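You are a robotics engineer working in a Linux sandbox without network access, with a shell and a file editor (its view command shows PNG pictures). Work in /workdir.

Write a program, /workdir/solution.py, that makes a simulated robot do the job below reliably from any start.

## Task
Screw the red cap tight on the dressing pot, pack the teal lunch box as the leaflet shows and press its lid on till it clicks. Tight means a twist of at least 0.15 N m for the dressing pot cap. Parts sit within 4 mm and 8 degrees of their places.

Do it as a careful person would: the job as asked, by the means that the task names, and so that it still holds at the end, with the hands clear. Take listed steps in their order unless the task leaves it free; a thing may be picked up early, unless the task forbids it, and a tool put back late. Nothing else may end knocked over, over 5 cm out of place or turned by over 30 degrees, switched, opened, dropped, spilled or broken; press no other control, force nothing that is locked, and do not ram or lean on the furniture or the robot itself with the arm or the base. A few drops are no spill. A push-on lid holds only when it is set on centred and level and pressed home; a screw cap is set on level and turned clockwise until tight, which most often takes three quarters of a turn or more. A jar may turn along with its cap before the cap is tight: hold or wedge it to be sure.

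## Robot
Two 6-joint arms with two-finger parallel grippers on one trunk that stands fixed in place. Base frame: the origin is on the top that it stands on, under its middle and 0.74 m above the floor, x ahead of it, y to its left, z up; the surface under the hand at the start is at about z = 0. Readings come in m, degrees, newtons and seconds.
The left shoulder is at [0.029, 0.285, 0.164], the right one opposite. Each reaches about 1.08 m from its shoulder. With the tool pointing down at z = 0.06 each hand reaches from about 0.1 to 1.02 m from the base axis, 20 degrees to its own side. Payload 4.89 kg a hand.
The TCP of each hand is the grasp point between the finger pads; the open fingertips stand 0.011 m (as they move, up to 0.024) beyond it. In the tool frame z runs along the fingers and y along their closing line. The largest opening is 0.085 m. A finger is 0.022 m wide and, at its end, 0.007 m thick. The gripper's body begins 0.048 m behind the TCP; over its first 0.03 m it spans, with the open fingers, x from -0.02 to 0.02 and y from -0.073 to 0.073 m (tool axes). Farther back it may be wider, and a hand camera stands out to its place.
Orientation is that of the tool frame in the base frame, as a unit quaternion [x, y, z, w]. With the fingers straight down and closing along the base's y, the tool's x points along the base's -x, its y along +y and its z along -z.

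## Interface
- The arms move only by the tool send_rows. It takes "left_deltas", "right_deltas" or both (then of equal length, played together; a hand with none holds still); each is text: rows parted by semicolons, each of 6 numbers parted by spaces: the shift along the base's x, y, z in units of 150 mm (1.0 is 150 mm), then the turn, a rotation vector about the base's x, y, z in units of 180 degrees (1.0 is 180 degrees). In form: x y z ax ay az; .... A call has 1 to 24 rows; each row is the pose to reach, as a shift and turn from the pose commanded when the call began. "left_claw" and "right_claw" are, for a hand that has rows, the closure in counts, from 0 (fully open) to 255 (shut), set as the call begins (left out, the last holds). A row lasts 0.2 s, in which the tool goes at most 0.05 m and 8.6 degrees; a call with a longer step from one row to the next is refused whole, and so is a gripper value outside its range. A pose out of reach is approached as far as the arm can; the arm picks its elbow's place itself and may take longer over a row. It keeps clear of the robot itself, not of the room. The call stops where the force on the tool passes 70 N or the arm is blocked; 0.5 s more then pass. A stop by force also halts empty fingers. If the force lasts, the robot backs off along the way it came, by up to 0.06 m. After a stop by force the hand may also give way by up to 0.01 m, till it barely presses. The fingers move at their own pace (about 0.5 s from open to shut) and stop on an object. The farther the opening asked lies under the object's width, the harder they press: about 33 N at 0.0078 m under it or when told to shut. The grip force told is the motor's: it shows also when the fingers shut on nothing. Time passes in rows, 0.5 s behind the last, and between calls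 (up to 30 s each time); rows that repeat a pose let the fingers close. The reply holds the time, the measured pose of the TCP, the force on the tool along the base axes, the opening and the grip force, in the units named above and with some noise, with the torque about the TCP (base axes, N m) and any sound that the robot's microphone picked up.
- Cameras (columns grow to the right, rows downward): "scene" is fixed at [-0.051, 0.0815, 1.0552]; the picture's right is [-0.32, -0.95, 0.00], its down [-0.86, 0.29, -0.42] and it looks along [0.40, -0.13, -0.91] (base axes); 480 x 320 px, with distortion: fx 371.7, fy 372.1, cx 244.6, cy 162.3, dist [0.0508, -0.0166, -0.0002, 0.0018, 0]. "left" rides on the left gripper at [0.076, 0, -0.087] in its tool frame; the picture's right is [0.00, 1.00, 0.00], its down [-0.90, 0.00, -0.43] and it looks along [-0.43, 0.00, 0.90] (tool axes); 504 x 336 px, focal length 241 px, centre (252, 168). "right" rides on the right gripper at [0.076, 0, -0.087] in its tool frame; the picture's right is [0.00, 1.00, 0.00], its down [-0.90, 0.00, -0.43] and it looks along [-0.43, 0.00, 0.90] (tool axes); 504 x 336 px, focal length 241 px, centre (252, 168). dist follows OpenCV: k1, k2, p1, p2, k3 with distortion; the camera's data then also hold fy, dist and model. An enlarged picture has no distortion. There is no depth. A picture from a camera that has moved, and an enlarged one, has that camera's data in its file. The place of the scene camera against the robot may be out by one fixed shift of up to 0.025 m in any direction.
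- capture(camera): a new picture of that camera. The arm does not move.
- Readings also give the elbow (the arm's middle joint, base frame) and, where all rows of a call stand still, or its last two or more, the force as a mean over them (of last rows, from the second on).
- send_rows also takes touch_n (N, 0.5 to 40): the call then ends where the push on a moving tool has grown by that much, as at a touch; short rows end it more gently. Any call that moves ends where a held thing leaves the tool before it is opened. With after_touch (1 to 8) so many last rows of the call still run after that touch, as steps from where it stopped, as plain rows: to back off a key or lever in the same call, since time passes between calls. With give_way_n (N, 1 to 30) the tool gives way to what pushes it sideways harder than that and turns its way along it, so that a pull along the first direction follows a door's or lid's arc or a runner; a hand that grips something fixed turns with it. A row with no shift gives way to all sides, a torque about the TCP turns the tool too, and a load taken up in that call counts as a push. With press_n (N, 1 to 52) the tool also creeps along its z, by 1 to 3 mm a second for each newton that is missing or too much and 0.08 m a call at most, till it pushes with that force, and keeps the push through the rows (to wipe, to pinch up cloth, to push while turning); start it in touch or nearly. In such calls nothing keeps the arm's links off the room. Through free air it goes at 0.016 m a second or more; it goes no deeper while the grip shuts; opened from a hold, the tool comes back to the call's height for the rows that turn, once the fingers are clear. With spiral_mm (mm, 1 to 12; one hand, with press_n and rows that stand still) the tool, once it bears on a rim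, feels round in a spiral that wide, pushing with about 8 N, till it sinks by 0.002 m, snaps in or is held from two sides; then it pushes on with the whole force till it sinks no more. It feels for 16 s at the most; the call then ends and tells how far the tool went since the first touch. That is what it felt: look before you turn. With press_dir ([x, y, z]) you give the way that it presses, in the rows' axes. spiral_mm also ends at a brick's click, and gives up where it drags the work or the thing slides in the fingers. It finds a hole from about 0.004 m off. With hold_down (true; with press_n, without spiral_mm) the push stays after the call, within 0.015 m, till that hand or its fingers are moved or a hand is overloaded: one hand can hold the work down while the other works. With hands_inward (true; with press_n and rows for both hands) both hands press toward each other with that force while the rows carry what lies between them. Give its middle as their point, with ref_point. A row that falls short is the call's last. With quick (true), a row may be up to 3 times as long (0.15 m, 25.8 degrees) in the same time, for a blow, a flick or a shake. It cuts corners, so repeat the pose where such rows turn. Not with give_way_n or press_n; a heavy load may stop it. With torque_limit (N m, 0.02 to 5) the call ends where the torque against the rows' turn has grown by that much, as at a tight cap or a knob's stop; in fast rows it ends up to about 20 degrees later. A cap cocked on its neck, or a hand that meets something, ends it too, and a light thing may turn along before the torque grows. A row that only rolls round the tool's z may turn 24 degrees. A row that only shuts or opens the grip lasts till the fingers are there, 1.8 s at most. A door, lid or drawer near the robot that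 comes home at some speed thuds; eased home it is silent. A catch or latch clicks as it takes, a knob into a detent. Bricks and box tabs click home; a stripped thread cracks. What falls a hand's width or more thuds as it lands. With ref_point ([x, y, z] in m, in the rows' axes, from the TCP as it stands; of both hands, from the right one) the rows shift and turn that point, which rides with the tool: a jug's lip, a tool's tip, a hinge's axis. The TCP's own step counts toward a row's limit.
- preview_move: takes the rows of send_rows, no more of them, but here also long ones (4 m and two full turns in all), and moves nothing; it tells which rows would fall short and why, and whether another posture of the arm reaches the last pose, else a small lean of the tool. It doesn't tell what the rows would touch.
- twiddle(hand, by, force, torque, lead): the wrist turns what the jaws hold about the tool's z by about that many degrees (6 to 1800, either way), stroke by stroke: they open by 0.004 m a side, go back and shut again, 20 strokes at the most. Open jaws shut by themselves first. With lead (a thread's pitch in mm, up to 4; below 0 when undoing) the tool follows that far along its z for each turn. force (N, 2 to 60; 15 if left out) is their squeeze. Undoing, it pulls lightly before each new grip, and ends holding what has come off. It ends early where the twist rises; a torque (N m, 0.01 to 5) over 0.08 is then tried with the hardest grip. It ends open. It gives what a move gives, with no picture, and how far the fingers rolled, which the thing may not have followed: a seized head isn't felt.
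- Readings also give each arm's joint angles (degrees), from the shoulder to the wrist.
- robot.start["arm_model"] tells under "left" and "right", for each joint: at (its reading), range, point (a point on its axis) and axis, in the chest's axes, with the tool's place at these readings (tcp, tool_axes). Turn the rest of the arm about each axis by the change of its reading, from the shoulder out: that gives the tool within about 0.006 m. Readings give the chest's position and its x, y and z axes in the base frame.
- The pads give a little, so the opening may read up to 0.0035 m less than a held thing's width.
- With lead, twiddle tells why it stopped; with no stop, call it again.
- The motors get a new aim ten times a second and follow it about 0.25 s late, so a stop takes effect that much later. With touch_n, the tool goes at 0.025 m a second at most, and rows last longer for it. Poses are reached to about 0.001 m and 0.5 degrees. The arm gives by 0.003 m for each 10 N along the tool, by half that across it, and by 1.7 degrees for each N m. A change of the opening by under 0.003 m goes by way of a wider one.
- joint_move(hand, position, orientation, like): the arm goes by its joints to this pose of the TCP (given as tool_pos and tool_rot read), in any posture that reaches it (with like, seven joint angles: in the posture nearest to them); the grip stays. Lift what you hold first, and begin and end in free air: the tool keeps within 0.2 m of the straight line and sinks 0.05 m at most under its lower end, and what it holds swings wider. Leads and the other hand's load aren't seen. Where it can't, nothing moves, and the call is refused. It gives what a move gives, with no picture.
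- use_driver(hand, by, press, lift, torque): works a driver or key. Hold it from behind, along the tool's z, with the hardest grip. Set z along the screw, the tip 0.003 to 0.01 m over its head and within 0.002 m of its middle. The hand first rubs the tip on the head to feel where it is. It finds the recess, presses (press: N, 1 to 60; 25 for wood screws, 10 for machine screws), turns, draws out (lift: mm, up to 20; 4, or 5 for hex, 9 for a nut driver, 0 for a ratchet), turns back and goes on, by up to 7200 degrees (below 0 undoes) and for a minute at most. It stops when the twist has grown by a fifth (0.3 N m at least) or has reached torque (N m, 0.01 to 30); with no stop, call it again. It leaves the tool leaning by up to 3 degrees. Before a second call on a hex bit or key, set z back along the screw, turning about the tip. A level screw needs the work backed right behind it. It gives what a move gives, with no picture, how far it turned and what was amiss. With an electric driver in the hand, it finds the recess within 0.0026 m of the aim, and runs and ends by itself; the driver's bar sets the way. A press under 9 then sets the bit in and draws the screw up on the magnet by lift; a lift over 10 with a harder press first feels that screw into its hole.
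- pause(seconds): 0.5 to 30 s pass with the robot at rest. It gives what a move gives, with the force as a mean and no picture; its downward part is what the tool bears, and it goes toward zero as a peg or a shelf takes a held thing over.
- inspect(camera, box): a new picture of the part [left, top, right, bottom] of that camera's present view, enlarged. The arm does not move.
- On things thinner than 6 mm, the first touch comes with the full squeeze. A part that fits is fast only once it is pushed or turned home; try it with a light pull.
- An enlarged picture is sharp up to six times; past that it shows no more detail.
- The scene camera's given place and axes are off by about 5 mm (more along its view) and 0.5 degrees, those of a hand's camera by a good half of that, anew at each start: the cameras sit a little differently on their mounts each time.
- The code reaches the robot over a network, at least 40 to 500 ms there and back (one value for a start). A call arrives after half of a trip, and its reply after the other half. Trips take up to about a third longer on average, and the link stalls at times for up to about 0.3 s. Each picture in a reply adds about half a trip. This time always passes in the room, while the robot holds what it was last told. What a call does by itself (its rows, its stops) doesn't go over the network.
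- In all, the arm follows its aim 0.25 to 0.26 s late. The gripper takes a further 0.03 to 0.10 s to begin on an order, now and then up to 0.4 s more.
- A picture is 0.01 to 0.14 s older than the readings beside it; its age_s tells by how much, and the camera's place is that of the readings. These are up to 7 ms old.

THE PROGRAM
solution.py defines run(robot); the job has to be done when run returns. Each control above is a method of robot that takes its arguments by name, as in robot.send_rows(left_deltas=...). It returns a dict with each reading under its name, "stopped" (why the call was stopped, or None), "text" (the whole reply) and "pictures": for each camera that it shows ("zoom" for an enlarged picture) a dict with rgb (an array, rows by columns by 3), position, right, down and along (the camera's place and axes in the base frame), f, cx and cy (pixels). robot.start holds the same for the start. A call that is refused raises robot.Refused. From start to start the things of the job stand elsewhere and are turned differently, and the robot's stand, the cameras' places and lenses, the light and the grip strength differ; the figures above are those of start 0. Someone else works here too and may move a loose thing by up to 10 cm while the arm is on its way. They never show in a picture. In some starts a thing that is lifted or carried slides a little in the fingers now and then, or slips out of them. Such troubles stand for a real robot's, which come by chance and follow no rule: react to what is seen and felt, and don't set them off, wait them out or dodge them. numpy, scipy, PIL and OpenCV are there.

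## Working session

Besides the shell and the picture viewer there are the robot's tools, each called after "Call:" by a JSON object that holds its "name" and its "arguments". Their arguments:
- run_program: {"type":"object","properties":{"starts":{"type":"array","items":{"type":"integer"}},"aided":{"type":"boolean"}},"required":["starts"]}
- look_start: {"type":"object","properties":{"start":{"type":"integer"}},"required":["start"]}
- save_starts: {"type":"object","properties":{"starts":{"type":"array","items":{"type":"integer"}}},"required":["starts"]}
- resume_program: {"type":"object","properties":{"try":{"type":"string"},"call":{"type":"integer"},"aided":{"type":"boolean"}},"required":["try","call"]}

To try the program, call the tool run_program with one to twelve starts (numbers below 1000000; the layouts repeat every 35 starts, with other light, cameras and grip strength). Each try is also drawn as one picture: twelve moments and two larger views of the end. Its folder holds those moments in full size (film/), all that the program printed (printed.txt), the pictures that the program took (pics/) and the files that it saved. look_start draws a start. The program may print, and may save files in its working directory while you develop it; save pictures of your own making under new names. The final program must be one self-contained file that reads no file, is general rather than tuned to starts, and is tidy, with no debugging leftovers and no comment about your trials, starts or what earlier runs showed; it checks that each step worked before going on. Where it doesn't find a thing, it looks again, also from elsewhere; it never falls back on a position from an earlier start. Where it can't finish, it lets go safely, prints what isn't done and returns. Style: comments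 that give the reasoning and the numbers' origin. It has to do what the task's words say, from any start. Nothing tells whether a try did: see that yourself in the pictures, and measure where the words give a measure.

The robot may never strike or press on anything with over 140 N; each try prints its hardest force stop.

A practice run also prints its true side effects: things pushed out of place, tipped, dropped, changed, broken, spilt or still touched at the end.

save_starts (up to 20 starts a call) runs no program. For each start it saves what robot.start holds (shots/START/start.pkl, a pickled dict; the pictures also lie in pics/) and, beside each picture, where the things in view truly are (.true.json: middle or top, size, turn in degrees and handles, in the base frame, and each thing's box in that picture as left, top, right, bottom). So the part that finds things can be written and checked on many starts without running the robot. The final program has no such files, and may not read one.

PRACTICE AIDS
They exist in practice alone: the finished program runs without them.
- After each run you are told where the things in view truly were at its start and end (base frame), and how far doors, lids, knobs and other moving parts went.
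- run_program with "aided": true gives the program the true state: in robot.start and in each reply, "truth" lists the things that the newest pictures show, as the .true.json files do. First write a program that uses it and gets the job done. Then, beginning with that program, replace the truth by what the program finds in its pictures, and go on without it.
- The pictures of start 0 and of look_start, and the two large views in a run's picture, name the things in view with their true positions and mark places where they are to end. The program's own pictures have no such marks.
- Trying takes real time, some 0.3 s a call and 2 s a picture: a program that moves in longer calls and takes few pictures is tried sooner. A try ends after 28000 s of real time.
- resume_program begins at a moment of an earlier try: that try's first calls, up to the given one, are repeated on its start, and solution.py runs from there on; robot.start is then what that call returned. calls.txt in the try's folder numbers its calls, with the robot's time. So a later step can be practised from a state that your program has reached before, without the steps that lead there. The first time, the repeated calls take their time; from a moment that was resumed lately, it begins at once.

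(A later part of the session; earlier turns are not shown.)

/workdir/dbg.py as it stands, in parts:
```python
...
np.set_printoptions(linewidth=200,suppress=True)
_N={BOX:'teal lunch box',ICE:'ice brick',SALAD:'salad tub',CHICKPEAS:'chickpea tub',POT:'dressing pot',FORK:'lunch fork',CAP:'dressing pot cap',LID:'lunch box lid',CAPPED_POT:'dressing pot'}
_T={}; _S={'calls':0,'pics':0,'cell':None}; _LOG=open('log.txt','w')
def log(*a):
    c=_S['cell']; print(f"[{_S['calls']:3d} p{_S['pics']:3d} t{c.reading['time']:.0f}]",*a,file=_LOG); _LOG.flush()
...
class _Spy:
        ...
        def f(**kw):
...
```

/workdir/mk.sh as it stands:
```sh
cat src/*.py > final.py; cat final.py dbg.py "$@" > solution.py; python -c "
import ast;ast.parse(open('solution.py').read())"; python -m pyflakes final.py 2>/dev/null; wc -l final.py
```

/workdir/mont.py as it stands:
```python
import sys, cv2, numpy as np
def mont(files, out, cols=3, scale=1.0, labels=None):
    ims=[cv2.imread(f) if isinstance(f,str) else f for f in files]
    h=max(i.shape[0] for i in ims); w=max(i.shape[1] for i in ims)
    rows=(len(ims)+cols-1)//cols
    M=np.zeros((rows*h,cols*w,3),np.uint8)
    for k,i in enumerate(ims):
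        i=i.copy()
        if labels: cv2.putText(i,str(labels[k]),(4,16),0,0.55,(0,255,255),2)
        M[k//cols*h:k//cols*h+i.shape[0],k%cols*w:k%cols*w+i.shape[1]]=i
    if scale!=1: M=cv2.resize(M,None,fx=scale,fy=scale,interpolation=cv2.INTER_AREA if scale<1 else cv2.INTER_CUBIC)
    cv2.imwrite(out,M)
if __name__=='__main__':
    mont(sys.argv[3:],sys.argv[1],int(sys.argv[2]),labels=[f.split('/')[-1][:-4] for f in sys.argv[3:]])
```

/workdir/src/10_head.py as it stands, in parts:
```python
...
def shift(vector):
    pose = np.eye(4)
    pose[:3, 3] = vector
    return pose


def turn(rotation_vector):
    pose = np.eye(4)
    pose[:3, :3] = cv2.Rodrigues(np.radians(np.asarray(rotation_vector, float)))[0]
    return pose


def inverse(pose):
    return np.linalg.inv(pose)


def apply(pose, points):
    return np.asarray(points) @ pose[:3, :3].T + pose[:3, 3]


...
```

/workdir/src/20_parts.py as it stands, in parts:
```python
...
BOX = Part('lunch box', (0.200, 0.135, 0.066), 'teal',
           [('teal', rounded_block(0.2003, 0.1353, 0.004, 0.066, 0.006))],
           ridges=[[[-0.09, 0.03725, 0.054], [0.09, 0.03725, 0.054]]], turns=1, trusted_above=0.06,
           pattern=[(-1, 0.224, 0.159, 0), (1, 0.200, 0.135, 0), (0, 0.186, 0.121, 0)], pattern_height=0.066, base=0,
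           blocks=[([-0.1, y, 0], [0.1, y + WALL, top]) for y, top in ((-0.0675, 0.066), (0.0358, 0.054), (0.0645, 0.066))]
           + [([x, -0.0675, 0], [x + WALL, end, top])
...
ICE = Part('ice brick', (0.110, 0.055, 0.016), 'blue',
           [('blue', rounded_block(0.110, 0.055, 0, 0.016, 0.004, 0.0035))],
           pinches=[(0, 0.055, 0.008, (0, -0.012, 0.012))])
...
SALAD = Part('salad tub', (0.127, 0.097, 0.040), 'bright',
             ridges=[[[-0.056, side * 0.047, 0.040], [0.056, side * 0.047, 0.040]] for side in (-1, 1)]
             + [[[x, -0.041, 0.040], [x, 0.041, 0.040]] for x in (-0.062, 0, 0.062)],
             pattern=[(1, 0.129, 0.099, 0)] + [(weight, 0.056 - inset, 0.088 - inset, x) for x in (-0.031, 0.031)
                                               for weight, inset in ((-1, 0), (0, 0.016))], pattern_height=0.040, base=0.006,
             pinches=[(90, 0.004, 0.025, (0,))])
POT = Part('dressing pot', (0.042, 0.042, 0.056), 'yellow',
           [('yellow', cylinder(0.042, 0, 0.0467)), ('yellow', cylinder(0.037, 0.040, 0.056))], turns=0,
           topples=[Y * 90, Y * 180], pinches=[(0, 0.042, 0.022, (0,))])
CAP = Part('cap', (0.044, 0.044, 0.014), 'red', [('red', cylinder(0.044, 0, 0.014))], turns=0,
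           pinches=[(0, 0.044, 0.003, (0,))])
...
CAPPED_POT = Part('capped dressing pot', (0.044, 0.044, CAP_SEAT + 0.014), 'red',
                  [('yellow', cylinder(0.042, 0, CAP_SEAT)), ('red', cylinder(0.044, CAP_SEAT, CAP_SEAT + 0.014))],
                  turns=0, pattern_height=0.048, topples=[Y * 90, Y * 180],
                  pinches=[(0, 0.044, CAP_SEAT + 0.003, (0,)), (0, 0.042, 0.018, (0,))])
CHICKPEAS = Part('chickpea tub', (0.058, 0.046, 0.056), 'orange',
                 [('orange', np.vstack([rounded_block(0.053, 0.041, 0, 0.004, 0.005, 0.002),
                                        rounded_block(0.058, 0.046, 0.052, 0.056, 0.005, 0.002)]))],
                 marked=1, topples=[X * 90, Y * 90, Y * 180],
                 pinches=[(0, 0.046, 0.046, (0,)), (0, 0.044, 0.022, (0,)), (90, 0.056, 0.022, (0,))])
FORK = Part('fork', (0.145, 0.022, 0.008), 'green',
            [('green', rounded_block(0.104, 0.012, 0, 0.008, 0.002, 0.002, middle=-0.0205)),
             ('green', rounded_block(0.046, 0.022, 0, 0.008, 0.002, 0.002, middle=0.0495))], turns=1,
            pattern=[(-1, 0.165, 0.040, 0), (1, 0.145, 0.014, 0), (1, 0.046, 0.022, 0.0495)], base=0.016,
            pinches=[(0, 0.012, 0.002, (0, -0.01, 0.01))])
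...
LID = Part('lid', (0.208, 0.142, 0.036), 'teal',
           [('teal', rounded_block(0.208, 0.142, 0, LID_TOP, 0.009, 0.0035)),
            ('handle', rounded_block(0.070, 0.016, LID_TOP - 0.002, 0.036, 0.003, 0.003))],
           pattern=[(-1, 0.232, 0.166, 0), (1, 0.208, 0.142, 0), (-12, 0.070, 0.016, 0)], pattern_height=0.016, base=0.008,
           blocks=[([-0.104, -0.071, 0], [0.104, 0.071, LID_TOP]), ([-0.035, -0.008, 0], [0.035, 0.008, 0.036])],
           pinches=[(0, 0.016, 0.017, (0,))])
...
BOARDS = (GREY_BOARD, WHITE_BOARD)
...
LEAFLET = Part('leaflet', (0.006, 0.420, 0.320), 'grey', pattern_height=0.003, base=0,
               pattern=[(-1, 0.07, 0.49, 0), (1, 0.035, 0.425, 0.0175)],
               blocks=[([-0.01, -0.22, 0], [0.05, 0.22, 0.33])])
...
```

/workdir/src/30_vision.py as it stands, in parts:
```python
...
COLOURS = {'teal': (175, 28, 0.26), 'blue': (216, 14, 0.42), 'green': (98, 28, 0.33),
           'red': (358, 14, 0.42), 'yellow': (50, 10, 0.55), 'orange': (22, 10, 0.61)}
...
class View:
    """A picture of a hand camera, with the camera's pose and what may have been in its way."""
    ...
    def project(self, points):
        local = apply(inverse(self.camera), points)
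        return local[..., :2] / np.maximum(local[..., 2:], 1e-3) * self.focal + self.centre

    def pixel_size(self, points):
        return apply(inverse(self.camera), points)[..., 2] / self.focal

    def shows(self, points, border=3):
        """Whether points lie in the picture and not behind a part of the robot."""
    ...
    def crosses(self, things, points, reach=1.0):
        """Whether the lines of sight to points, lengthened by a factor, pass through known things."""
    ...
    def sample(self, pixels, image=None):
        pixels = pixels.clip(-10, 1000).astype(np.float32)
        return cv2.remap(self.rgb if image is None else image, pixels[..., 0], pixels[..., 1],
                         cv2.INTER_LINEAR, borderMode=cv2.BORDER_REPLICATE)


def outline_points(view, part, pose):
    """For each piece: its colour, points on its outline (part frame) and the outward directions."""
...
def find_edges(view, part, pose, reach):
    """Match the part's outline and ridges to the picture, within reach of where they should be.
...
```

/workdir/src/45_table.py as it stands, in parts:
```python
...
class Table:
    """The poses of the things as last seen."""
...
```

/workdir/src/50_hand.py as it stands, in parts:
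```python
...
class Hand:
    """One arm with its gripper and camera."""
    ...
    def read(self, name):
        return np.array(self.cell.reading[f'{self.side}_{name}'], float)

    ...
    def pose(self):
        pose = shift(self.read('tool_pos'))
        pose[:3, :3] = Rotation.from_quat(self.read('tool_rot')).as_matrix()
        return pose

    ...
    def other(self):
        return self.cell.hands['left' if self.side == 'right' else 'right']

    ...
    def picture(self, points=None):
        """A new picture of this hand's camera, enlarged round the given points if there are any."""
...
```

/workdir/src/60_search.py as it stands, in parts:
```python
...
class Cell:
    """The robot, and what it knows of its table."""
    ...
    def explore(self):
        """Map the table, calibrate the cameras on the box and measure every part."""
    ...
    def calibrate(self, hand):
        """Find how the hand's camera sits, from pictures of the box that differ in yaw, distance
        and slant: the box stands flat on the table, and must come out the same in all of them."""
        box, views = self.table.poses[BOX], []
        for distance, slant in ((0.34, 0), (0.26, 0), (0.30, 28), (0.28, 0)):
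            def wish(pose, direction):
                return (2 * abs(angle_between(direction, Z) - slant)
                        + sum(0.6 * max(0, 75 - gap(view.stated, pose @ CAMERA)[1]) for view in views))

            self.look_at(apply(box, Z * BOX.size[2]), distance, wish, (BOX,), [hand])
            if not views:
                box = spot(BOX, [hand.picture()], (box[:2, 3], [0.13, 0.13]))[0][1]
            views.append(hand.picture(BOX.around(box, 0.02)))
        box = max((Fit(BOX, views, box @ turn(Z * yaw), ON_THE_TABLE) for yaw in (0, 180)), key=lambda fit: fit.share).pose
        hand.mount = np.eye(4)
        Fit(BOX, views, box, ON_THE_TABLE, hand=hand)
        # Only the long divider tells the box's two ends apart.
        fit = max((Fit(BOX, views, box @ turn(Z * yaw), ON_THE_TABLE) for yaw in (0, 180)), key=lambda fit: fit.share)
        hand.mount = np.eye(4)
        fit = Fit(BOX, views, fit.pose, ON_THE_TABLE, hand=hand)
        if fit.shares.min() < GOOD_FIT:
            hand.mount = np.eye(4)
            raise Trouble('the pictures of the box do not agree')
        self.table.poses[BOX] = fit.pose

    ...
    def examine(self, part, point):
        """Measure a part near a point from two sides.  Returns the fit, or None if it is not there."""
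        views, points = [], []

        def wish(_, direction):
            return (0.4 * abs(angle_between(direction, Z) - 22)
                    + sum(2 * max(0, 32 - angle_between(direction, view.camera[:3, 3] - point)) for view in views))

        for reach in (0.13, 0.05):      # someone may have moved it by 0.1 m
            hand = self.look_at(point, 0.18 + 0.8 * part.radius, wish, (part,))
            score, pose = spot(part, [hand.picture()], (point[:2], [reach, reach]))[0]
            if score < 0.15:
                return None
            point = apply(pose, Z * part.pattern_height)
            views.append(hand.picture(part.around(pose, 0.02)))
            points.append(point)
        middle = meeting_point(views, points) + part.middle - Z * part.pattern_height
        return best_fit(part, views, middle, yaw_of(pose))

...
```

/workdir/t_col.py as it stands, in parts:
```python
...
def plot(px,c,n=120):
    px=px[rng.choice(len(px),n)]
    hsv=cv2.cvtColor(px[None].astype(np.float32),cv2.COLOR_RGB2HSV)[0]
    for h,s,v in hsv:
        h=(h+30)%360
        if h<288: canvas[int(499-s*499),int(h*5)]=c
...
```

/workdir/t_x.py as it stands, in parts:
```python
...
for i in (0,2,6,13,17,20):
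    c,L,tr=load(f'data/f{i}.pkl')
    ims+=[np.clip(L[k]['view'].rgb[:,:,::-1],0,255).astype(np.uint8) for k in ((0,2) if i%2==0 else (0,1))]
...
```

View /workdir/v/m.png

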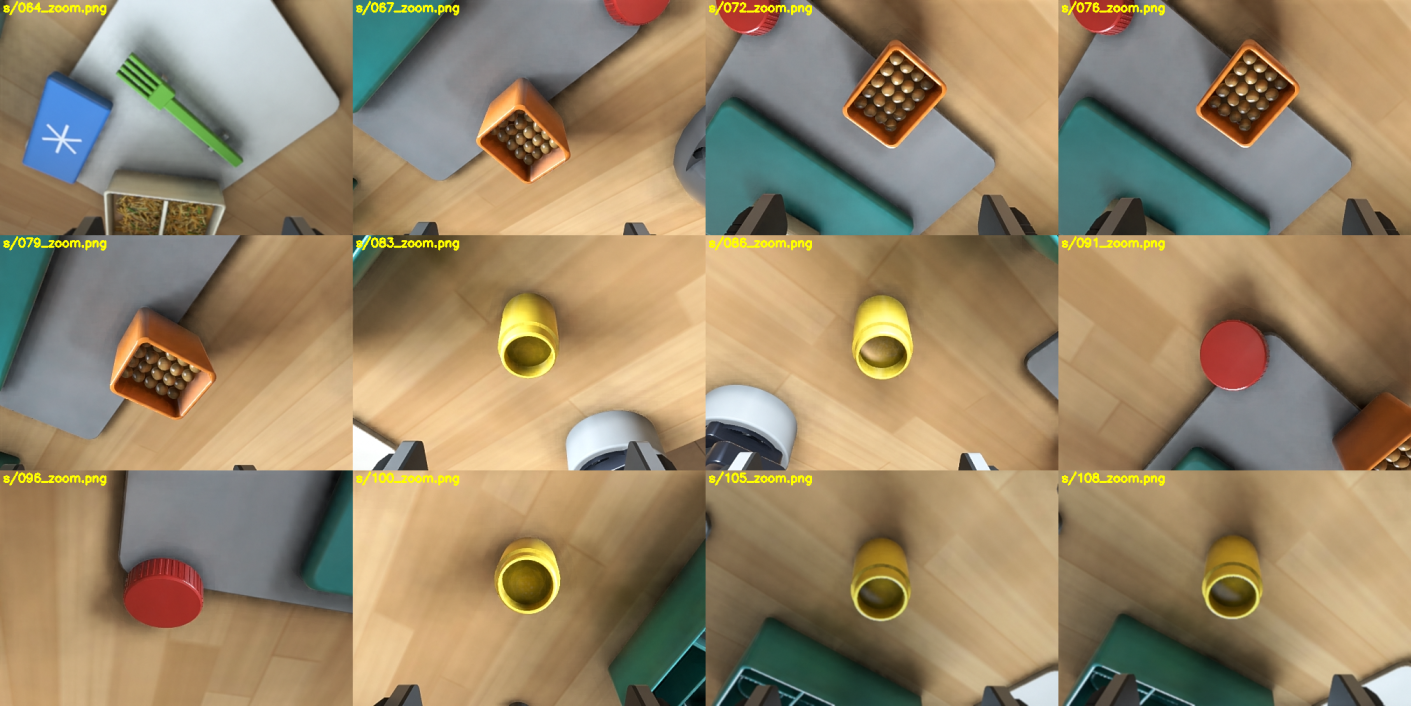

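```bash
cd /workdir; cat >> dbg.py <<'E'
_VI=View.__init__; _VS=[]
def _vi(s,hand,picture=None):
    _VI(s,hand,picture)
    if picture is not None:
        import inspect as _i
        st=[f for f in _i.stack(0)[1:7] if f.function not in('w','picture','<listcomp>','_vi')]; L=st[0].frame.f_locals
        part=L.get('part') or (L.get('parts') or [None])[0]
        s.id=len(_VS)
        _VS.append(dict(id=s.id,call=_S['calls'],tag=st[0].function,part=part.name if part else None,side=hand.side,png=cv2.imencode('.png',picture['rgb'])[1],gains=hand.gains,stated=s.stated,focal=s.focal,centre=s.centre,links=s.links.astype(np.float32),things={p.name:t.copy() for p,t in s.things.items()},truth={k:dict(v) for k,v in _T.items()},pose=hand.pose,opening=hand.opening,load=hand.load and hand.load.name))
View.__init__=_vi
_run2=run
def run(robot):
    try: _run2(robot)
    finally: _pickle.dump(dict(views=_VS,mounts={s:h.mount for s,h in _S['cell'].hands.items()}),open('views.pkl','wb'))
E
cat > off.py <<'E'
import glob,pickle,sys,time
exec(''.join(open(f).read() for f in sorted(glob.glob('/workdir/src/*.py'))))
from mont import mont
np.set_printoptions(linewidth=250,suppress=True)
NAMES={'teal lunch box':BOX,'ice brick':ICE,'salad tub':SALAD,'chickpea tub':CHICKPEAS,'dressing pot':POT,'lunch fork':FORK,'dressing pot cap':CAP,'lunch box lid':LID}
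TN={v:k for k,v in NAMES.items()}; TN[CAPPED_POT]='dressing pot'
BYNAME={p.name:p for p in list(NAMES.values())+[CAPPED_POT,LEAFLET,*BOARDS]}
class Fake: pass
def setpose(c,side,T,op):
    c.reading[side+'_tool_pos']=T[:3,3]; c.reading[side+'_tool_rot']=Rotation.from_matrix(T[:3,:3]).as_quat(); c.reading[side+'_opening']=op
def load(f):
    d=pickle.load(open(f,'rb')); c=Fake(); c.reading={}; c.table=Table(); c.hands={s:Hand(c,s) for s in('left','right')}
    for l in d['log']:
        h=c.hands[l['hand']]; setpose(c,h.side,l['pose'],l['opening']); setpose(c,h.other.side,l['other'],l.get('other_opening',0.085)); l['view']=View(h,l['pic'])
        if 'mount' in l: h.mount=l['mount']
    return c,d['log'],d.get('truth')
def views(run,tag=None,part=None):
    d=pickle.load(open(f'/workdir/runs/{run}/views.pkl' if '/' not in run else run+'/views.pkl','rb')); H={}
    for s,m in d['mounts'].items(): H[s]=Fake(); H[s].mount=m
    out=[]
    for r in d['views']:
        if (tag and r['tag']!=tag) or (part and r['part']!=part.name): continue
        v=View.__new__(View); v.__dict__.update(r); v.hand=H[r['side']]; v.things={BYNAME[k]:t for k,t in r['things'].items()}
        v.raw=cv2.imdecode(r['png'],1); v.rgb=cv2.GaussianBlur(v.raw.astype(np.float32),(0,0),0.6)*r['gains']; out.append(v)
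    return out
def tpose(t):
    p=NAMES[t['name']]; T=shift(t['centre'])@turn(Z*t['yaw'])
    if t['tilt']>60: T=T@turn(X*90)
    return T@shift(-p.middle)
def img(v): return np.clip(v.rgb[:,:,::-1],0,255).astype(np.uint8).copy()
def draw(v,part,pose,reach=0.0012,up=1):
    im=img(v)
    if up>1: im=cv2.resize(im,None,fx=up,fy=up,interpolation=cv2.INTER_CUBIC)
    def dot(p,c): cv2.circle(im,(int(((p[0]+.5)*up-.5)*16),int(((p[1]+.5)*up-.5)*16)),14,c,-1,cv2.LINE_AA,4)
    al=[p for _,p,_ in outline_points(v,part,pose)]+[np.linspace(a,b,20) for a,b in part.ridges]
    P=apply(pose,np.vstack(al))
    for p,s in zip(v.project(P).clip(-1e3,2e3),v.shows(P)&~v.crosses(v.things.keys()-{part},P)): dot(p,(255,0,255) if s else (255,255,255))
    pts,pl,_=find_edges(v,part,pose,reach)
    if len(pts):
        m=(pl*apply(inverse(v.camera),apply(pose,pts))).sum(1)
        for p,e in zip(v.project(apply(pose,pts)),m): dot(p,(0,0,0) if abs(e)<max(1,0.0008/v.pixel_size(pose[:3,3])) else (0,0,255))
    return im
STARTS=(0,1,2,4,6,7,8,11,13,15,17,20)
E
cat > t_edge.py <<'E'
exec(open('off.py').read())
import matplotlib; matplotlib.use('Agg'); import matplotlib.pyplot as plt
D={}
for i in STARTS:
    c,L,tr=load(f'data/f{i}.pkl')
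    for l in L:
        if 'fit' in l and l['name'] in NAMES and l['name']!='salad tub':
            p=NAMES[l['name']]; v=l['view']
            for col,pts,out in outline_points(v,p,l['fit']):
                if col=='handle' or not len(pts): continue
                P=apply(l['fit'],pts); s=v.shows(P); px=v.project(P)[s]; k=0.0009/v.pixel_size(P)[s][:,None]
                if s.any(): D.setdefault(col,[]).append(np.stack([v.sample((px-out[s]*k)[:,None])[:,0],v.sample((px+out[s]*k*1.3)[:,None])[:,0]],1))
fig,ax=plt.subplots(2,3,figsize=(18,11))
for a,(col,d) in zip(ax.ravel(),D.items()):
    d=cv2.cvtColor(np.vstack(d).astype(np.float32),cv2.COLOR_RGB2HSV); m=COLOURS[col]
    h=(d[...,0]-m[0]+180)%360-180+m[0]
    a.scatter(h[:,1],d[:,1,1],s=3,c='k'); a.scatter(h[:,0],d[:,0,1],s=3,c=d[:,0,2],cmap='cool'); a.set_title(col); a.set_xlim(m[0]-60,m[0]+60); a.plot([m[0]-m[1]]*2+[m[0]+m[1]]*2,[1,m[2],m[2],1]); a.grid()
plt.tight_layout(); plt.savefig('v/m.png',dpi=75)
E
python t_edge.py
```

```text
Traceback (most recent call last):
  File "/workdir/t_edge.py", line 2, in <module>
    import matplotlib; matplotlib.use('Agg'); import matplotlib.pyplot as plt
    ^^^^^^^^^^^^^^^^^
ModuleNotFoundError: No module named 'matplotlib'
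```

View /workdir/v/m.png

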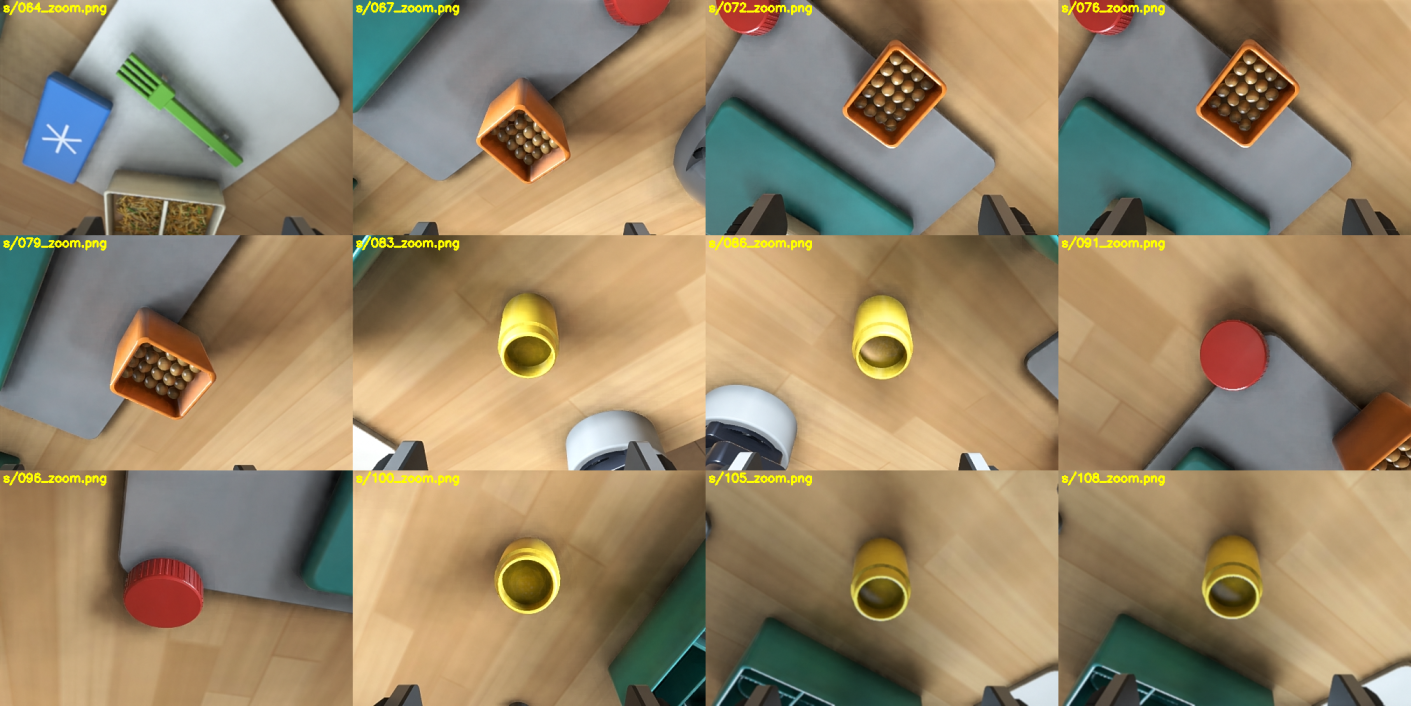

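```bash
cd /workdir; sed -i 's/views.append(hand.picture(part.around(pose, 0.02)))/views.append(hand.picture(part.around(pose, 0.008)))/; s/views.append(hand.picture(BOX.around(box, 0.02)))/views.append(hand.picture(BOX.around(box, 0.012)))/' src/60_search.py
cat > x_explore.py <<'E'
def _loc(self,part):
    t=_T.get(_N[part]); pose=self.table.poses[part]
    if t and np.linalg.norm(pose[:2,3]-t['centre'][:2])>0.05: log('LEAD WRONG',part.name,pose[:3,3].round(3),t['centre']); pose=shift(t['centre'])
    for k in range(2 if part in(POT,CHICKPEAS) else 1):
        self.setbacks=3*k
        fit=self.examine(part,apply(pose,part.middle))
        if fit: self.table.poses[part]=fit.pose
    self.setbacks=0
Cell.locate=_loc
def _run(robot):
    c=Cell(robot); c.explore()
E
sh mk.sh x_explore.py
```

```text
1670 final.py
```

Call:
{"name": "run_program", "arguments": {"starts": [35,38,40,44,45,46,47,49,51,53,54,56], "aided": true}}

```text
start 35: the program ran to its end; ended at 132 s after 83 calls; force stops 0; side effects: none; picture: runs/018_start35/film.png
truly, at the start (base frame, m): teal lunch box middle [0.278, 0.027, 0.033], turned -94.0 degrees; ice brick middle [0.169, 0.275, 0.015], turned 69.0 degrees; salad tub middle [0.454, 0.272, 0.026], turned 2.0 degrees; chickpea tub middle [0.218, -0.131, 0.034], turned 109.0 degrees; dressing pot middle [0.128, -0.235, 0.021], turned -86.0 degrees; lunch fork middle [0.282, 0.25, 0.02], turned -90.0 degrees; lunch box lid middle [0.371, -0.367, 0.024], turned 177.0 degrees; lunch box leaflet middle [0.559, -0.015, 0.133], turned -93.0 degrees; white lunch box board middle [0.306, 0.25, 0.008], turned -90.0 degrees
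truly, at the end (base frame, m): teal lunch box middle [0.278, 0.027, 0.033], turned -94.0 degrees; ice brick middle [0.169, 0.211, 0.015], turned 69.0 degrees; salad tub middle [0.46, 0.26, 0.026], turned 0.0 degrees; chickpea tub middle [0.218, -0.131, 0.034], turned 109.0 degrees; dressing pot middle [0.128, -0.235, 0.021], turned -86.0 degrees; lunch fork middle [0.282, 0.25, 0.02], turned -90.0 degrees; dressing pot cap middle [0.075, -0.281, 0.007], turned -86.0 degrees; lunch box lid middle [0.371, -0.367, 0.024], turned 177.0 degrees; white lunch box board middle [0.306, 0.25, 0.008], turned -90.0 degrees; grey lunch box board middle [0.306, -0.265, 0.004], turned -90.0 degrees; lunch box leaflet middle [0.559, -0.015, 0.133], turned -93.0 degrees
real 298 cpu 48 calls 83 pics 50

start 38: the program ran to its end; ended at 163 s after 84 calls; force stops 0; side effects: none; picture: runs/018_start38/film.png
truly, at the start (base frame, m): teal lunch box middle [0.189, 0.054, 0.033], turned 175.0 degrees; ice brick middle [0.053, 0.219, 0.008], turned -104.0 degrees; salad tub middle [0.401, 0.348, 0.028], turned -9.0 degrees; dressing pot middle [0.134, -0.156, 0.028], turned -34.0 degrees; lunch fork middle [0.286, 0.316, 0.02], turned -90.0 degrees; dressing pot cap middle [0.1, -0.072, 0.007], turned -86.0 degrees; lunch box lid middle [0.35, -0.228, 0.026], turned -92.0 degrees; lunch box leaflet middle [0.567, 0.029, 0.133], turned -90.0 degrees; grey lunch box board middle [0.31, -0.227, 0.004], turned -92.0 degrees
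truly, at the end (base frame, m): teal lunch box middle [0.189, 0.054, 0.033], turned 175.0 degrees; ice brick middle [0.053, 0.219, 0.008], turned -104.0 degrees; salad tub middle [0.401, 0.348, 0.028], turned -9.0 degrees; chickpea tub middle [0.059, -0.295, 0.028], turned 7.0 degrees; dressing pot middle [0.134, -0.156, 0.028], turned -34.0 degrees; lunch fork middle [0.286, 0.316, 0.02], turned -90.0 degrees; dressing pot cap middle [0.1, -0.072, 0.007], turned -86.0 degrees; lunch box lid middle [0.35, -0.228, 0.026], turned -92.0 degrees; white lunch box board middle [0.31, 0.316, 0.008], turned -90.0 degrees; grey lunch box board middle [0.31, -0.227, 0.004], turned -92.0 degrees; lunch box leaflet middle [0.567, 0.029, 0.133], turned -90.0 degrees
real 310 cpu 43 calls 84 pics 50

start 40: the program ran to its end; ended at 148 s after 85 calls; force stops 0; side effects: none; picture: runs/018_start40/film.png
truly, at the start (base frame, m): teal lunch box middle [0.352, 0.004, 0.033], turned 16.0 degrees; ice brick middle [0.231, 0.183, 0.016], turned -70.0 degrees; salad tub middle [0.417, 0.349, 0.028], turned 158.0 degrees; chickpea tub middle [0.109, 0.02, 0.028], turned 20.0 degrees; dressing pot middle [0.164, -0.157, 0.028], turned -27.0 degrees; lunch fork middle [0.306, 0.251, 0.02], turned -89.0 degrees; lunch box lid middle [0.367, -0.249, 0.026], turned -108.0 degrees; lunch box leaflet middle [0.607, 0.012, 0.133], turned -88.0 degrees; grey lunch box board middle [0.356, -0.269, 0.004], turned -89.0 degrees; white lunch box board middle [0.33, 0.251, 0.008], turned -89.0 degrees
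truly, at the end (base frame, m): teal lunch box middle [0.352, 0.004, 0.033], turned 16.0 degrees; ice brick middle [0.231, 0.183, 0.016], turned -70.0 degrees; salad tub middle [0.417, 0.349, 0.028], turned 158.0 degrees; chickpea tub middle [0.109, 0.02, 0.028], turned 20.0 degrees; dressing pot middle [0.164, -0.157, 0.028], turned -27.0 degrees; lunch fork middle [0.306, 0.251, 0.02], turned -89.0 degrees; dressing pot cap middle [0.104, -0.289, 0.007], turned -158.0 degrees; lunch box lid middle [0.367, -0.249, 0.026], turned -108.0 degrees; white lunch box board middle [0.33, 0.251, 0.008], turned -89.0 degrees; grey lunch box board middle [0.356, -0.269, 0.004], turned -89.0 degrees
real 308 cpu 49 calls 85 pics 50

start 44: the program crashed; ended at 45 s after 19 calls; force stops 0; side effects: none; picture: runs/018_start44/film.png
truly, at the start (base frame, m): teal lunch box middle [0.215, -0.08, 0.033], turned -107.0 degrees; ice brick middle [0.314, 0.118, 0.016], turned -24.0 degrees; salad tub middle [0.356, 0.24, 0.028], turned 176.0 degrees; chickpea tub middle [0.418, -0.109, 0.028], turned -179.0 degrees; dressing pot middle [0.457, -0.228, 0.033], turned -51.0 degrees; lunch fork middle [0.242, 0.194, 0.02], turned -102.0 degrees; dressing pot cap middle [0.103, -0.27, 0.007], turned -104.0 degrees; lunch box lid middle [0.412, -0.466, 0.026], turned 82.0 degrees; lunch box leaflet middle [0.605, -0.048, 0.133], turned -91.0 degrees; white lunch box board middle [0.265, 0.189, 0.008], turned -102.0 degrees; grey lunch box board middle [0.355, -0.36, 0.004], turned -92.0 degrees
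truly, at the end (base frame, m): teal lunch box middle [0.215, -0.08, 0.033], turned -107.0 degrees; ice brick middle [0.314, 0.118, 0.016], turned -24.0 degrees; salad tub middle [0.356, 0.24, 0.028], turned 176.0 degrees; chickpea tub middle [0.418, -0.109, 0.028], turned -179.0 degrees; dressing pot middle [0.457, -0.228, 0.033], turned -51.0 degrees; lunch fork middle [0.242, 0.194, 0.02], turned -102.0 degrees; dressing pot cap middle [0.103, -0.27, 0.007], turned -104.0 degrees; lunch box lid middle [0.412, -0.466, 0.026], turned 82.0 degrees; white lunch box board middle [0.265, 0.189, 0.008], turned -102.0 degrees; grey lunch box board middle [0.355, -0.36, 0.004], turned -92.0 degrees; lunch box leaflet middle [0.605, -0.048, 0.133], turned -91.0 degrees
real 109 cpu 19 calls 19 pics 9
Traceback (most recent call last):
  File "solution.py", line 1759, in run
    try: _run2(robot)
         ~~~~~^^^^^^^
  File "solution.py", line 1743, in run
    try: _run(_Spy(robot))
         ~~~~^^^^^^^^^^^^^
  File "solution.py", line 1771, in _run
    c=Cell(robot); c.explore()
                   ~~~~~~~~~^^
  File "solution.py", line 1113, in explore
    self.calibrate(hand)
    ~~~~~~~~~~~~~~^^^^^^
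  File "solution.py", line 1706, in w
    r=f(*a,**k)
  File "solution.py", line 1139, in calibrate
    raise Trouble('the pictures of the box do not agree')
<run_path>.Trouble: the pictures of the box do not agree

start 45: the program ran to its end; ended at 187 s after 88 calls; force stops 0; side effects: none; picture: runs/018_start45/film.png
truly, at the start (base frame, m): teal lunch box middle [0.37, 0.07, 0.033], turned -13.0 degrees; ice brick middle [0.161, 0.244, 0.013], turned 41.0 degrees; salad tub middle [0.42, 0.365, 0.028], turned 94.0 degrees; chickpea tub middle [0.138, 0.095, 0.028], turned 124.0 degrees; dressing pot middle [0.128, -0.253, 0.028], turned 22.0 degrees; lunch fork middle [0.306, 0.299, 0.02], turned -100.0 degrees; dressing pot cap middle [0.225, -0.35, 0.007], turned 61.0 degrees; lunch box lid middle [0.371, -0.206, 0.026], turned 176.0 degrees; lunch box leaflet middle [0.609, 0.045, 0.133], turned -89.0 degrees; white lunch box board middle [0.329, 0.295, 0.008], turned -100.0 degrees; grey lunch box board middle [0.356, -0.165, 0.004], turned -90.0 degrees
truly, at the end (base frame, m): teal lunch box middle [0.37, 0.07, 0.033], turned -13.0 degrees; ice brick middle [0.161, 0.244, 0.013], turned 41.0 degrees; salad tub middle [0.42, 0.365, 0.028], turned 94.0 degrees; chickpea tub middle [0.138, 0.095, 0.028], turned 124.0 degrees; dressing pot middle [0.128, -0.253, 0.028], turned 22.0 degrees; lunch fork middle [0.306, 0.299, 0.02], turned -100.0 degrees; dressing pot cap middle [0.225, -0.35, 0.007], turned 61.0 degrees; lunch box lid middle [0.371, -0.206, 0.026], turned 176.0 degrees; grey lunch box board middle [0.356, -0.165, 0.004], turned -90.0 degrees; white lunch box board middle [0.329, 0.295, 0.008], turned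 -100.0 degrees; lunch box leaflet middle [0.609, 0.045, 0.133], turned -89.0 degrees
real 334 cpu 47 calls 88 pics 50

start 46: the program ran to its end; ended at 142 s after 84 calls; force stops 0; side effects: none; picture: runs/018_start46/film.png
truly, at the start (base frame, m): teal lunch box middle [0.378, -0.007, 0.033], turned 59.0 degrees; ice brick middle [0.113, 0.185, 0.012], turned -125.0 degrees; salad tub middle [0.418, 0.302, 0.028], turned 19.0 degrees; chickpea tub middle [0.129, -0.257, 0.028], turned 119.0 degrees; dressing pot middle [0.259, -0.431, 0.021], turned -2.0 degrees; lunch fork middle [0.273, 0.266, 0.02], turned -96.0 degrees; dressing pot cap middle [0.223, -0.158, 0.012], turned -167.0 degrees; lunch box lid middle [0.396, -0.265, 0.026], turned -90.0 degrees; lunch box leaflet middle [0.62, -0.022, 0.133], turned -90.0 degrees; grey lunch box board middle [0.356, -0.265, 0.004], turned -90.0 degrees; white lunch box board middle [0.297, 0.263, 0.008], turned -96.0 degrees
truly, at the end (base frame, m): teal lunch box middle [0.378, -0.007, 0.033], turned 59.0 degrees; ice brick middle [0.113, 0.185, 0.012], turned -125.0 degrees; salad tub middle [0.418, 0.302, 0.028], turned 19.0 degrees; chickpea tub middle [0.129, -0.257, 0.028], turned 119.0 degrees; dressing pot middle [0.259, -0.431, 0.021], turned -2.0 degrees; lunch fork middle [0.273, 0.266, 0.02], turned -96.0 degrees; dressing pot cap middle [0.223, -0.158, 0.012], turned -167.0 degrees; lunch box lid middle [0.396, -0.265, 0.026], turned -90.0 degrees; white lunch box board middle [0.297, 0.263, 0.008], turned -96.0 degrees; grey lunch box board middle [0.356, -0.265, 0.004], turned -90.0 degrees; lunch box leaflet middle [0.62, -0.022, 0.133], turned -90.0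 degrees
real 294 cpu 45 calls 84 pics 50

start 47: the program ran to its end; ended at 145 s after 87 calls; force stops 0; side effects: none; picture: runs/018_start47/film.png
truly, at the start (base frame, m): teal lunch box middle [0.384, -0.048, 0.033], turned 98.0 degrees; ice brick middle [0.229, 0.176, 0.016], turned 179.0 degrees; salad tub middle [0.406, 0.171, 0.028], turned 83.0 degrees; chickpea tub middle [0.191, -0.021, 0.028], turned -133.0 degrees; dressing pot middle [0.358, -0.477, 0.028], turned -178.0 degrees; lunch fork middle [0.325, 0.205, 0.02], turned -95.0 degrees; dressing pot cap middle [0.231, -0.361, 0.015], turned -67.0 degrees; lunch box lid middle [0.396, -0.315, 0.026], turned -90.0 degrees; lunch box leaflet middle [0.62, -0.053, 0.133], turned -89.0 degrees; grey lunch box board middle [0.356, -0.315, 0.004], turned -90.0 degrees; white lunch box board middle [0.349, 0.203, 0.008], turned -95.0 degrees
truly, at the end (base frame, m): teal lunch box middle [0.384, -0.048, 0.033], turned 98.0 degrees; ice brick middle [0.229, 0.176, 0.016], turned 179.0 degrees; salad tub middle [0.406, 0.171, 0.028], turned 83.0 degrees; chickpea tub middle [0.191, -0.021, 0.028], turned -133.0 degrees; dressing pot middle [0.358, -0.477, 0.028], turned -178.0 degrees; lunch fork middle [0.325, 0.205, 0.02], turned -95.0 degrees; dressing pot cap middle [0.231, -0.361, 0.015], turned -67.0 degrees; lunch box lid middle [0.396, -0.315, 0.026], turned -90.0 degrees; grey lunch box board middle [0.356, -0.315, 0.004], turned -90.0 degrees; white lunch box board middle [0.349, 0.203, 0.008], turned -95.0 degrees
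real 306 cpu 50 calls 87 pics 50

start 49: the program crashed; ended at 48 s after 20 calls; force stops 0; side effects: none; picture: runs/018_start49/film.png
truly, at the start (base frame, m): teal lunch box middle [0.374, 0.11, 0.033], turned -73.0 degrees; ice brick middle [0.05, 0.212, 0.008], turned -55.0 degrees; salad tub middle [0.464, 0.432, 0.028], turned 135.0 degrees; chickpea tub middle [0.204, 0.064, 0.028], turned -56.0 degrees; dressing pot middle [0.157, -0.089, 0.028], turned 175.0 degrees; lunch fork middle [0.33, 0.366, 0.02], turned -84.0 degrees; dressing pot cap middle [0.169, -0.253, 0.007], turned 25.0 degrees; lunch box lid middle [0.404, -0.222, 0.026], turned -178.0 degrees; lunch box leaflet middle [0.618, 0.111, 0.133], turned -89.0 degrees; grey lunch box board middle [0.356, -0.165, 0.004], turned -90.0 degrees; white lunch box board middle [0.354, 0.368, 0.008], turned -84.0 degrees
truly, at the end (base frame, m): teal lunch box middle [0.374, 0.11, 0.033], turned -73.0 degrees; ice brick middle [0.05, 0.212, 0.008], turned -55.0 degrees; salad tub middle [0.464, 0.432, 0.028], turned 135.0 degrees; chickpea tub middle [0.204, 0.064, 0.028], turned -56.0 degrees; dressing pot middle [0.157, -0.089, 0.028], turned 175.0 degrees; lunch fork middle [0.33, 0.366, 0.02], turned -84.0 degrees; dressing pot cap middle [0.169, -0.253, 0.007], turned 25.0 degrees; lunch box lid middle [0.404, -0.222, 0.026], turned -178.0 degrees; lunch box leaflet middle [0.618, 0.111, 0.133], turned -89.0 degrees; grey lunch box board middle [0.356, -0.165, 0.004], turned -90.0 degrees; white lunch box board middle [0.354, 0.368, 0.008], turned -84.0 degrees
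real 102 cpu 18 calls 20 pics 9
Traceback (most recent call last):
  File "solution.py", line 1759, in run
    try: _run2(robot)
         ~~~~~^^^^^^^
  File "solution.py", line 1743, in run
    try: _run(_Spy(robot))
         ~~~~^^^^^^^^^^^^^
  File "solution.py", line 1771, in _run
    c=Cell(robot); c.explore()
                   ~~~~~~~~~^^
  File "solution.py", line 1113, in explore
    self.calibrate(hand)
    ~~~~~~~~~~~~~~^^^^^^
  File "solution.py", line 1706, in w
    r=f(*a,**k)
  File "solution.py", line 1139, in calibrate
    raise Trouble('the pictures of the box do not agree')
<run_path>.Trouble: the pictures of the box do not agree

start 51: the program ran to its end; ended at 175 s after 84 calls; force stops 0; side effects: none; picture: runs/018_start51/film.png
truly, at the start (base frame, m): teal lunch box middle [0.373, -0.055, 0.033], turned -109.0 degrees; ice brick middle [0.177, 0.103, 0.013], turned -125.0 degrees; salad tub middle [0.446, 0.305, 0.027], turned 94.0 degrees; chickpea tub middle [0.147, -0.081, 0.028], turned -18.0 degrees; dressing pot middle [0.235, -0.36, 0.036], turned -32.0 degrees; lunch fork middle [0.292, 0.239, 0.02], turned -80.0 degrees; dressing pot cap middle [0.406, -0.488, 0.007], turned 83.0 degrees; lunch box lid middle [0.396, -0.315, 0.026], turned -90.0 degrees; lunch box leaflet middle [0.61, -0.053, 0.133], turned -92.0 degrees; white lunch box board middle [0.315, 0.243, 0.008], turned -80.0 degrees
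truly, at the end (base frame, m): teal lunch box middle [0.373, -0.055, 0.033], turned -109.0 degrees; ice brick middle [0.177, 0.103, 0.013], turned -125.0 degrees; salad tub middle [0.446, 0.305, 0.027], turned 94.0 degrees; chickpea tub middle [0.147, -0.081, 0.028], turned -18.0 degrees; dressing pot middle [0.235, -0.36, 0.036], turned -32.0 degrees; lunch fork middle [0.292, 0.239, 0.02], turned -80.0 degrees; dressing pot cap middle [0.406, -0.488, 0.007], turned 83.0 degrees; lunch box lid middle [0.396, -0.315, 0.026], turned -90.0 degrees; white lunch box board middle [0.315, 0.243, 0.008], turned -80.0 degrees; grey lunch box board middle [0.356, -0.315, 0.004], turned -90.0 degrees; lunch box leaflet middle [0.61, -0.053, 0.133], turned -92.0 degrees
real 322 cpu 47 calls 84 pics 50

start 53: the program ran to its end; ended at 145 s after 84 calls; force stops 0; side effects: none; picture: runs/018_start53/film.png
truly, at the start (base frame, m): teal lunch box middle [0.219, 0.091, 0.033], turned 162.0 degrees; salad tub middle [0.415, 0.417, 0.028], turned 173.0 degrees; chickpea tub middle [0.244, -0.183, 0.036], turned 175.0 degrees; dressing pot middle [0.129, -0.257, 0.028], turned -64.0 degrees; lunch fork middle [0.311, 0.359, 0.02], turned -98.0 degrees; dressing pot cap middle [0.412, -0.049, 0.015], turned 1.0 degrees; lunch box lid middle [0.382, -0.207, 0.026], turned 84.0 degrees; lunch box leaflet middle [0.621, 0.154, 0.133], turned -89.0 degrees; grey lunch box board middle [0.353, -0.164, 0.004], turned -87.0 degrees; white lunch box board middle [0.335, 0.356, 0.008], turned -98.0 degrees
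truly, at the end (base frame, m): teal lunch box middle [0.219, 0.091, 0.033], turned 162.0 degrees; ice brick middle [0.227, 0.431, 0.016], turned -116.0 degrees; salad tub middle [0.415, 0.417, 0.028], turned 173.0 degrees; chickpea tub middle [0.244, -0.183, 0.036], turned 175.0 degrees; dressing pot middle [0.129, -0.257, 0.028], turned -64.0 degrees; lunch fork middle [0.311, 0.359, 0.02], turned -98.0 degrees; dressing pot cap middle [0.412, -0.049, 0.015], turned 1.0 degrees; lunch box lid middle [0.382, -0.207, 0.026], turned 84.0 degrees; white lunch box board middle [0.335, 0.356, 0.008], turned -98.0 degrees; grey lunch box board middle [0.353, -0.164, 0.004], turned -87.0 degrees; lunch box leaflet middle [0.621, 0.154, 0.133], turned -89.0 degrees
real 300 cpu 51 calls 84 pics 50

start 54: the program ran to its end; ended at 140 s after 84 calls; force stops 0; side effects: none; picture: runs/018_start54/film.png
truly, at the start (base frame, m): teal lunch box middle [0.189, 0.056, 0.033], turned 23.0 degrees; ice brick middle [0.042, 0.234, 0.008], turned -157.0 degrees; salad tub middle [0.378, 0.391, 0.028], turned 1.0 degrees; chickpea tub middle [0.164, -0.195, 0.034], turned -167.0 degrees; dressing pot middle [0.096, -0.111, 0.028], turned -75.0 degrees; lunch fork middle [0.285, 0.297, 0.02], turned -89.0 degrees; dressing pot cap middle [0.022, -0.255, 0.007], turned 36.0 degrees; lunch box lid middle [0.298, -0.359, 0.025], turned 22.0 degrees; lunch box leaflet middle [0.556, 0.05, 0.133], turned -90.0 degrees; white lunch box board middle [0.309, 0.297, 0.008], turned -89.0 degrees; grey lunch box board middle [0.306, -0.215, 0.004], turned -90.0 degrees
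truly, at the end (base frame, m): teal lunch box middle [0.189, 0.056, 0.033], turned 23.0 degrees; ice brick middle [0.042, 0.234, 0.008], turned -157.0 degrees; salad tub middle [0.378, 0.391, 0.028], turned 1.0 degrees; chickpea tub middle [0.164, -0.195, 0.034], turned -167.0 degrees; dressing pot middle [0.096, -0.111, 0.028], turned -75.0 degrees; lunch fork middle [0.285, 0.297, 0.02], turned -89.0 degrees; dressing pot cap middle [0.022, -0.255, 0.007], turned 36.0 degrees; lunch box lid middle [0.298, -0.359, 0.025], turned 22.0 degrees; white lunch box board middle [0.309, 0.297, 0.008], turned -89.0 degrees; grey lunch box board middle [0.306, -0.215, 0.004], turned -90.0 degrees; lunch box leaflet middle [0.556, 0.05, 0.133], turned -90.0 degrees
real 308 cpu 45 calls 84 pics 50

start 56: the program ran to its end; ended at 144 s after 84 calls; force stops 0; side effects: none; picture: runs/018_start56/film.png
truly, at the start (base frame, m): teal lunch box middle [0.377, -0.106, 0.033], turned -171.0 degrees; ice brick middle [0.223, 0.102, 0.016], turned -77.0 degrees; salad tub middle [0.417, 0.112, 0.028], turned -99.0 degrees; chickpea tub middle [0.263, -0.249, 0.036], turned 22.0 degrees; dressing pot middle [0.087, -0.116, 0.028], turned 140.0 degrees; lunch fork middle [0.324, 0.128, 0.02], turned -99.0 degrees; dressing pot cap middle [0.197, -0.092, 0.007], turned -179.0 degrees; lunch box lid middle [0.389, -0.433, 0.026], turned 98.0 degrees; lunch box leaflet middle [0.606, -0.1, 0.133], turned -90.0 degrees; grey lunch box board middle [0.356, -0.365, 0.004], turned -90.0 degrees; white lunch box board middle [0.348, 0.124, 0.008], turned -99.0 degrees
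truly, at the end (base frame, m): teal lunch box middle [0.377, -0.106, 0.033], turned -171.0 degrees; ice brick middle [0.223, 0.102, 0.016], turned -77.0 degrees; salad tub middle [0.417, 0.112, 0.028], turned -99.0 degrees; chickpea tub middle [0.263, -0.249, 0.036], turned 22.0 degrees; dressing pot middle [0.087, -0.116, 0.028], turned 140.0 degrees; lunch fork middle [0.324, 0.128, 0.02], turned -99.0 degrees; dressing pot cap middle [0.197, -0.092, 0.007], turned -179.0 degrees; lunch box lid middle [0.389, -0.433, 0.026], turned 98.0 degrees; white lunch box board middle [0.348, 0.124, 0.008], turned -99.0 degrees; grey lunch box board middle [0.356, -0.365, 0.004], turned -90.0 degrees; lunch box leaflet middle [0.606, -0.1, 0.133], turned -90.0 degrees
real 308 cpu 49 calls 84 pics 50
```

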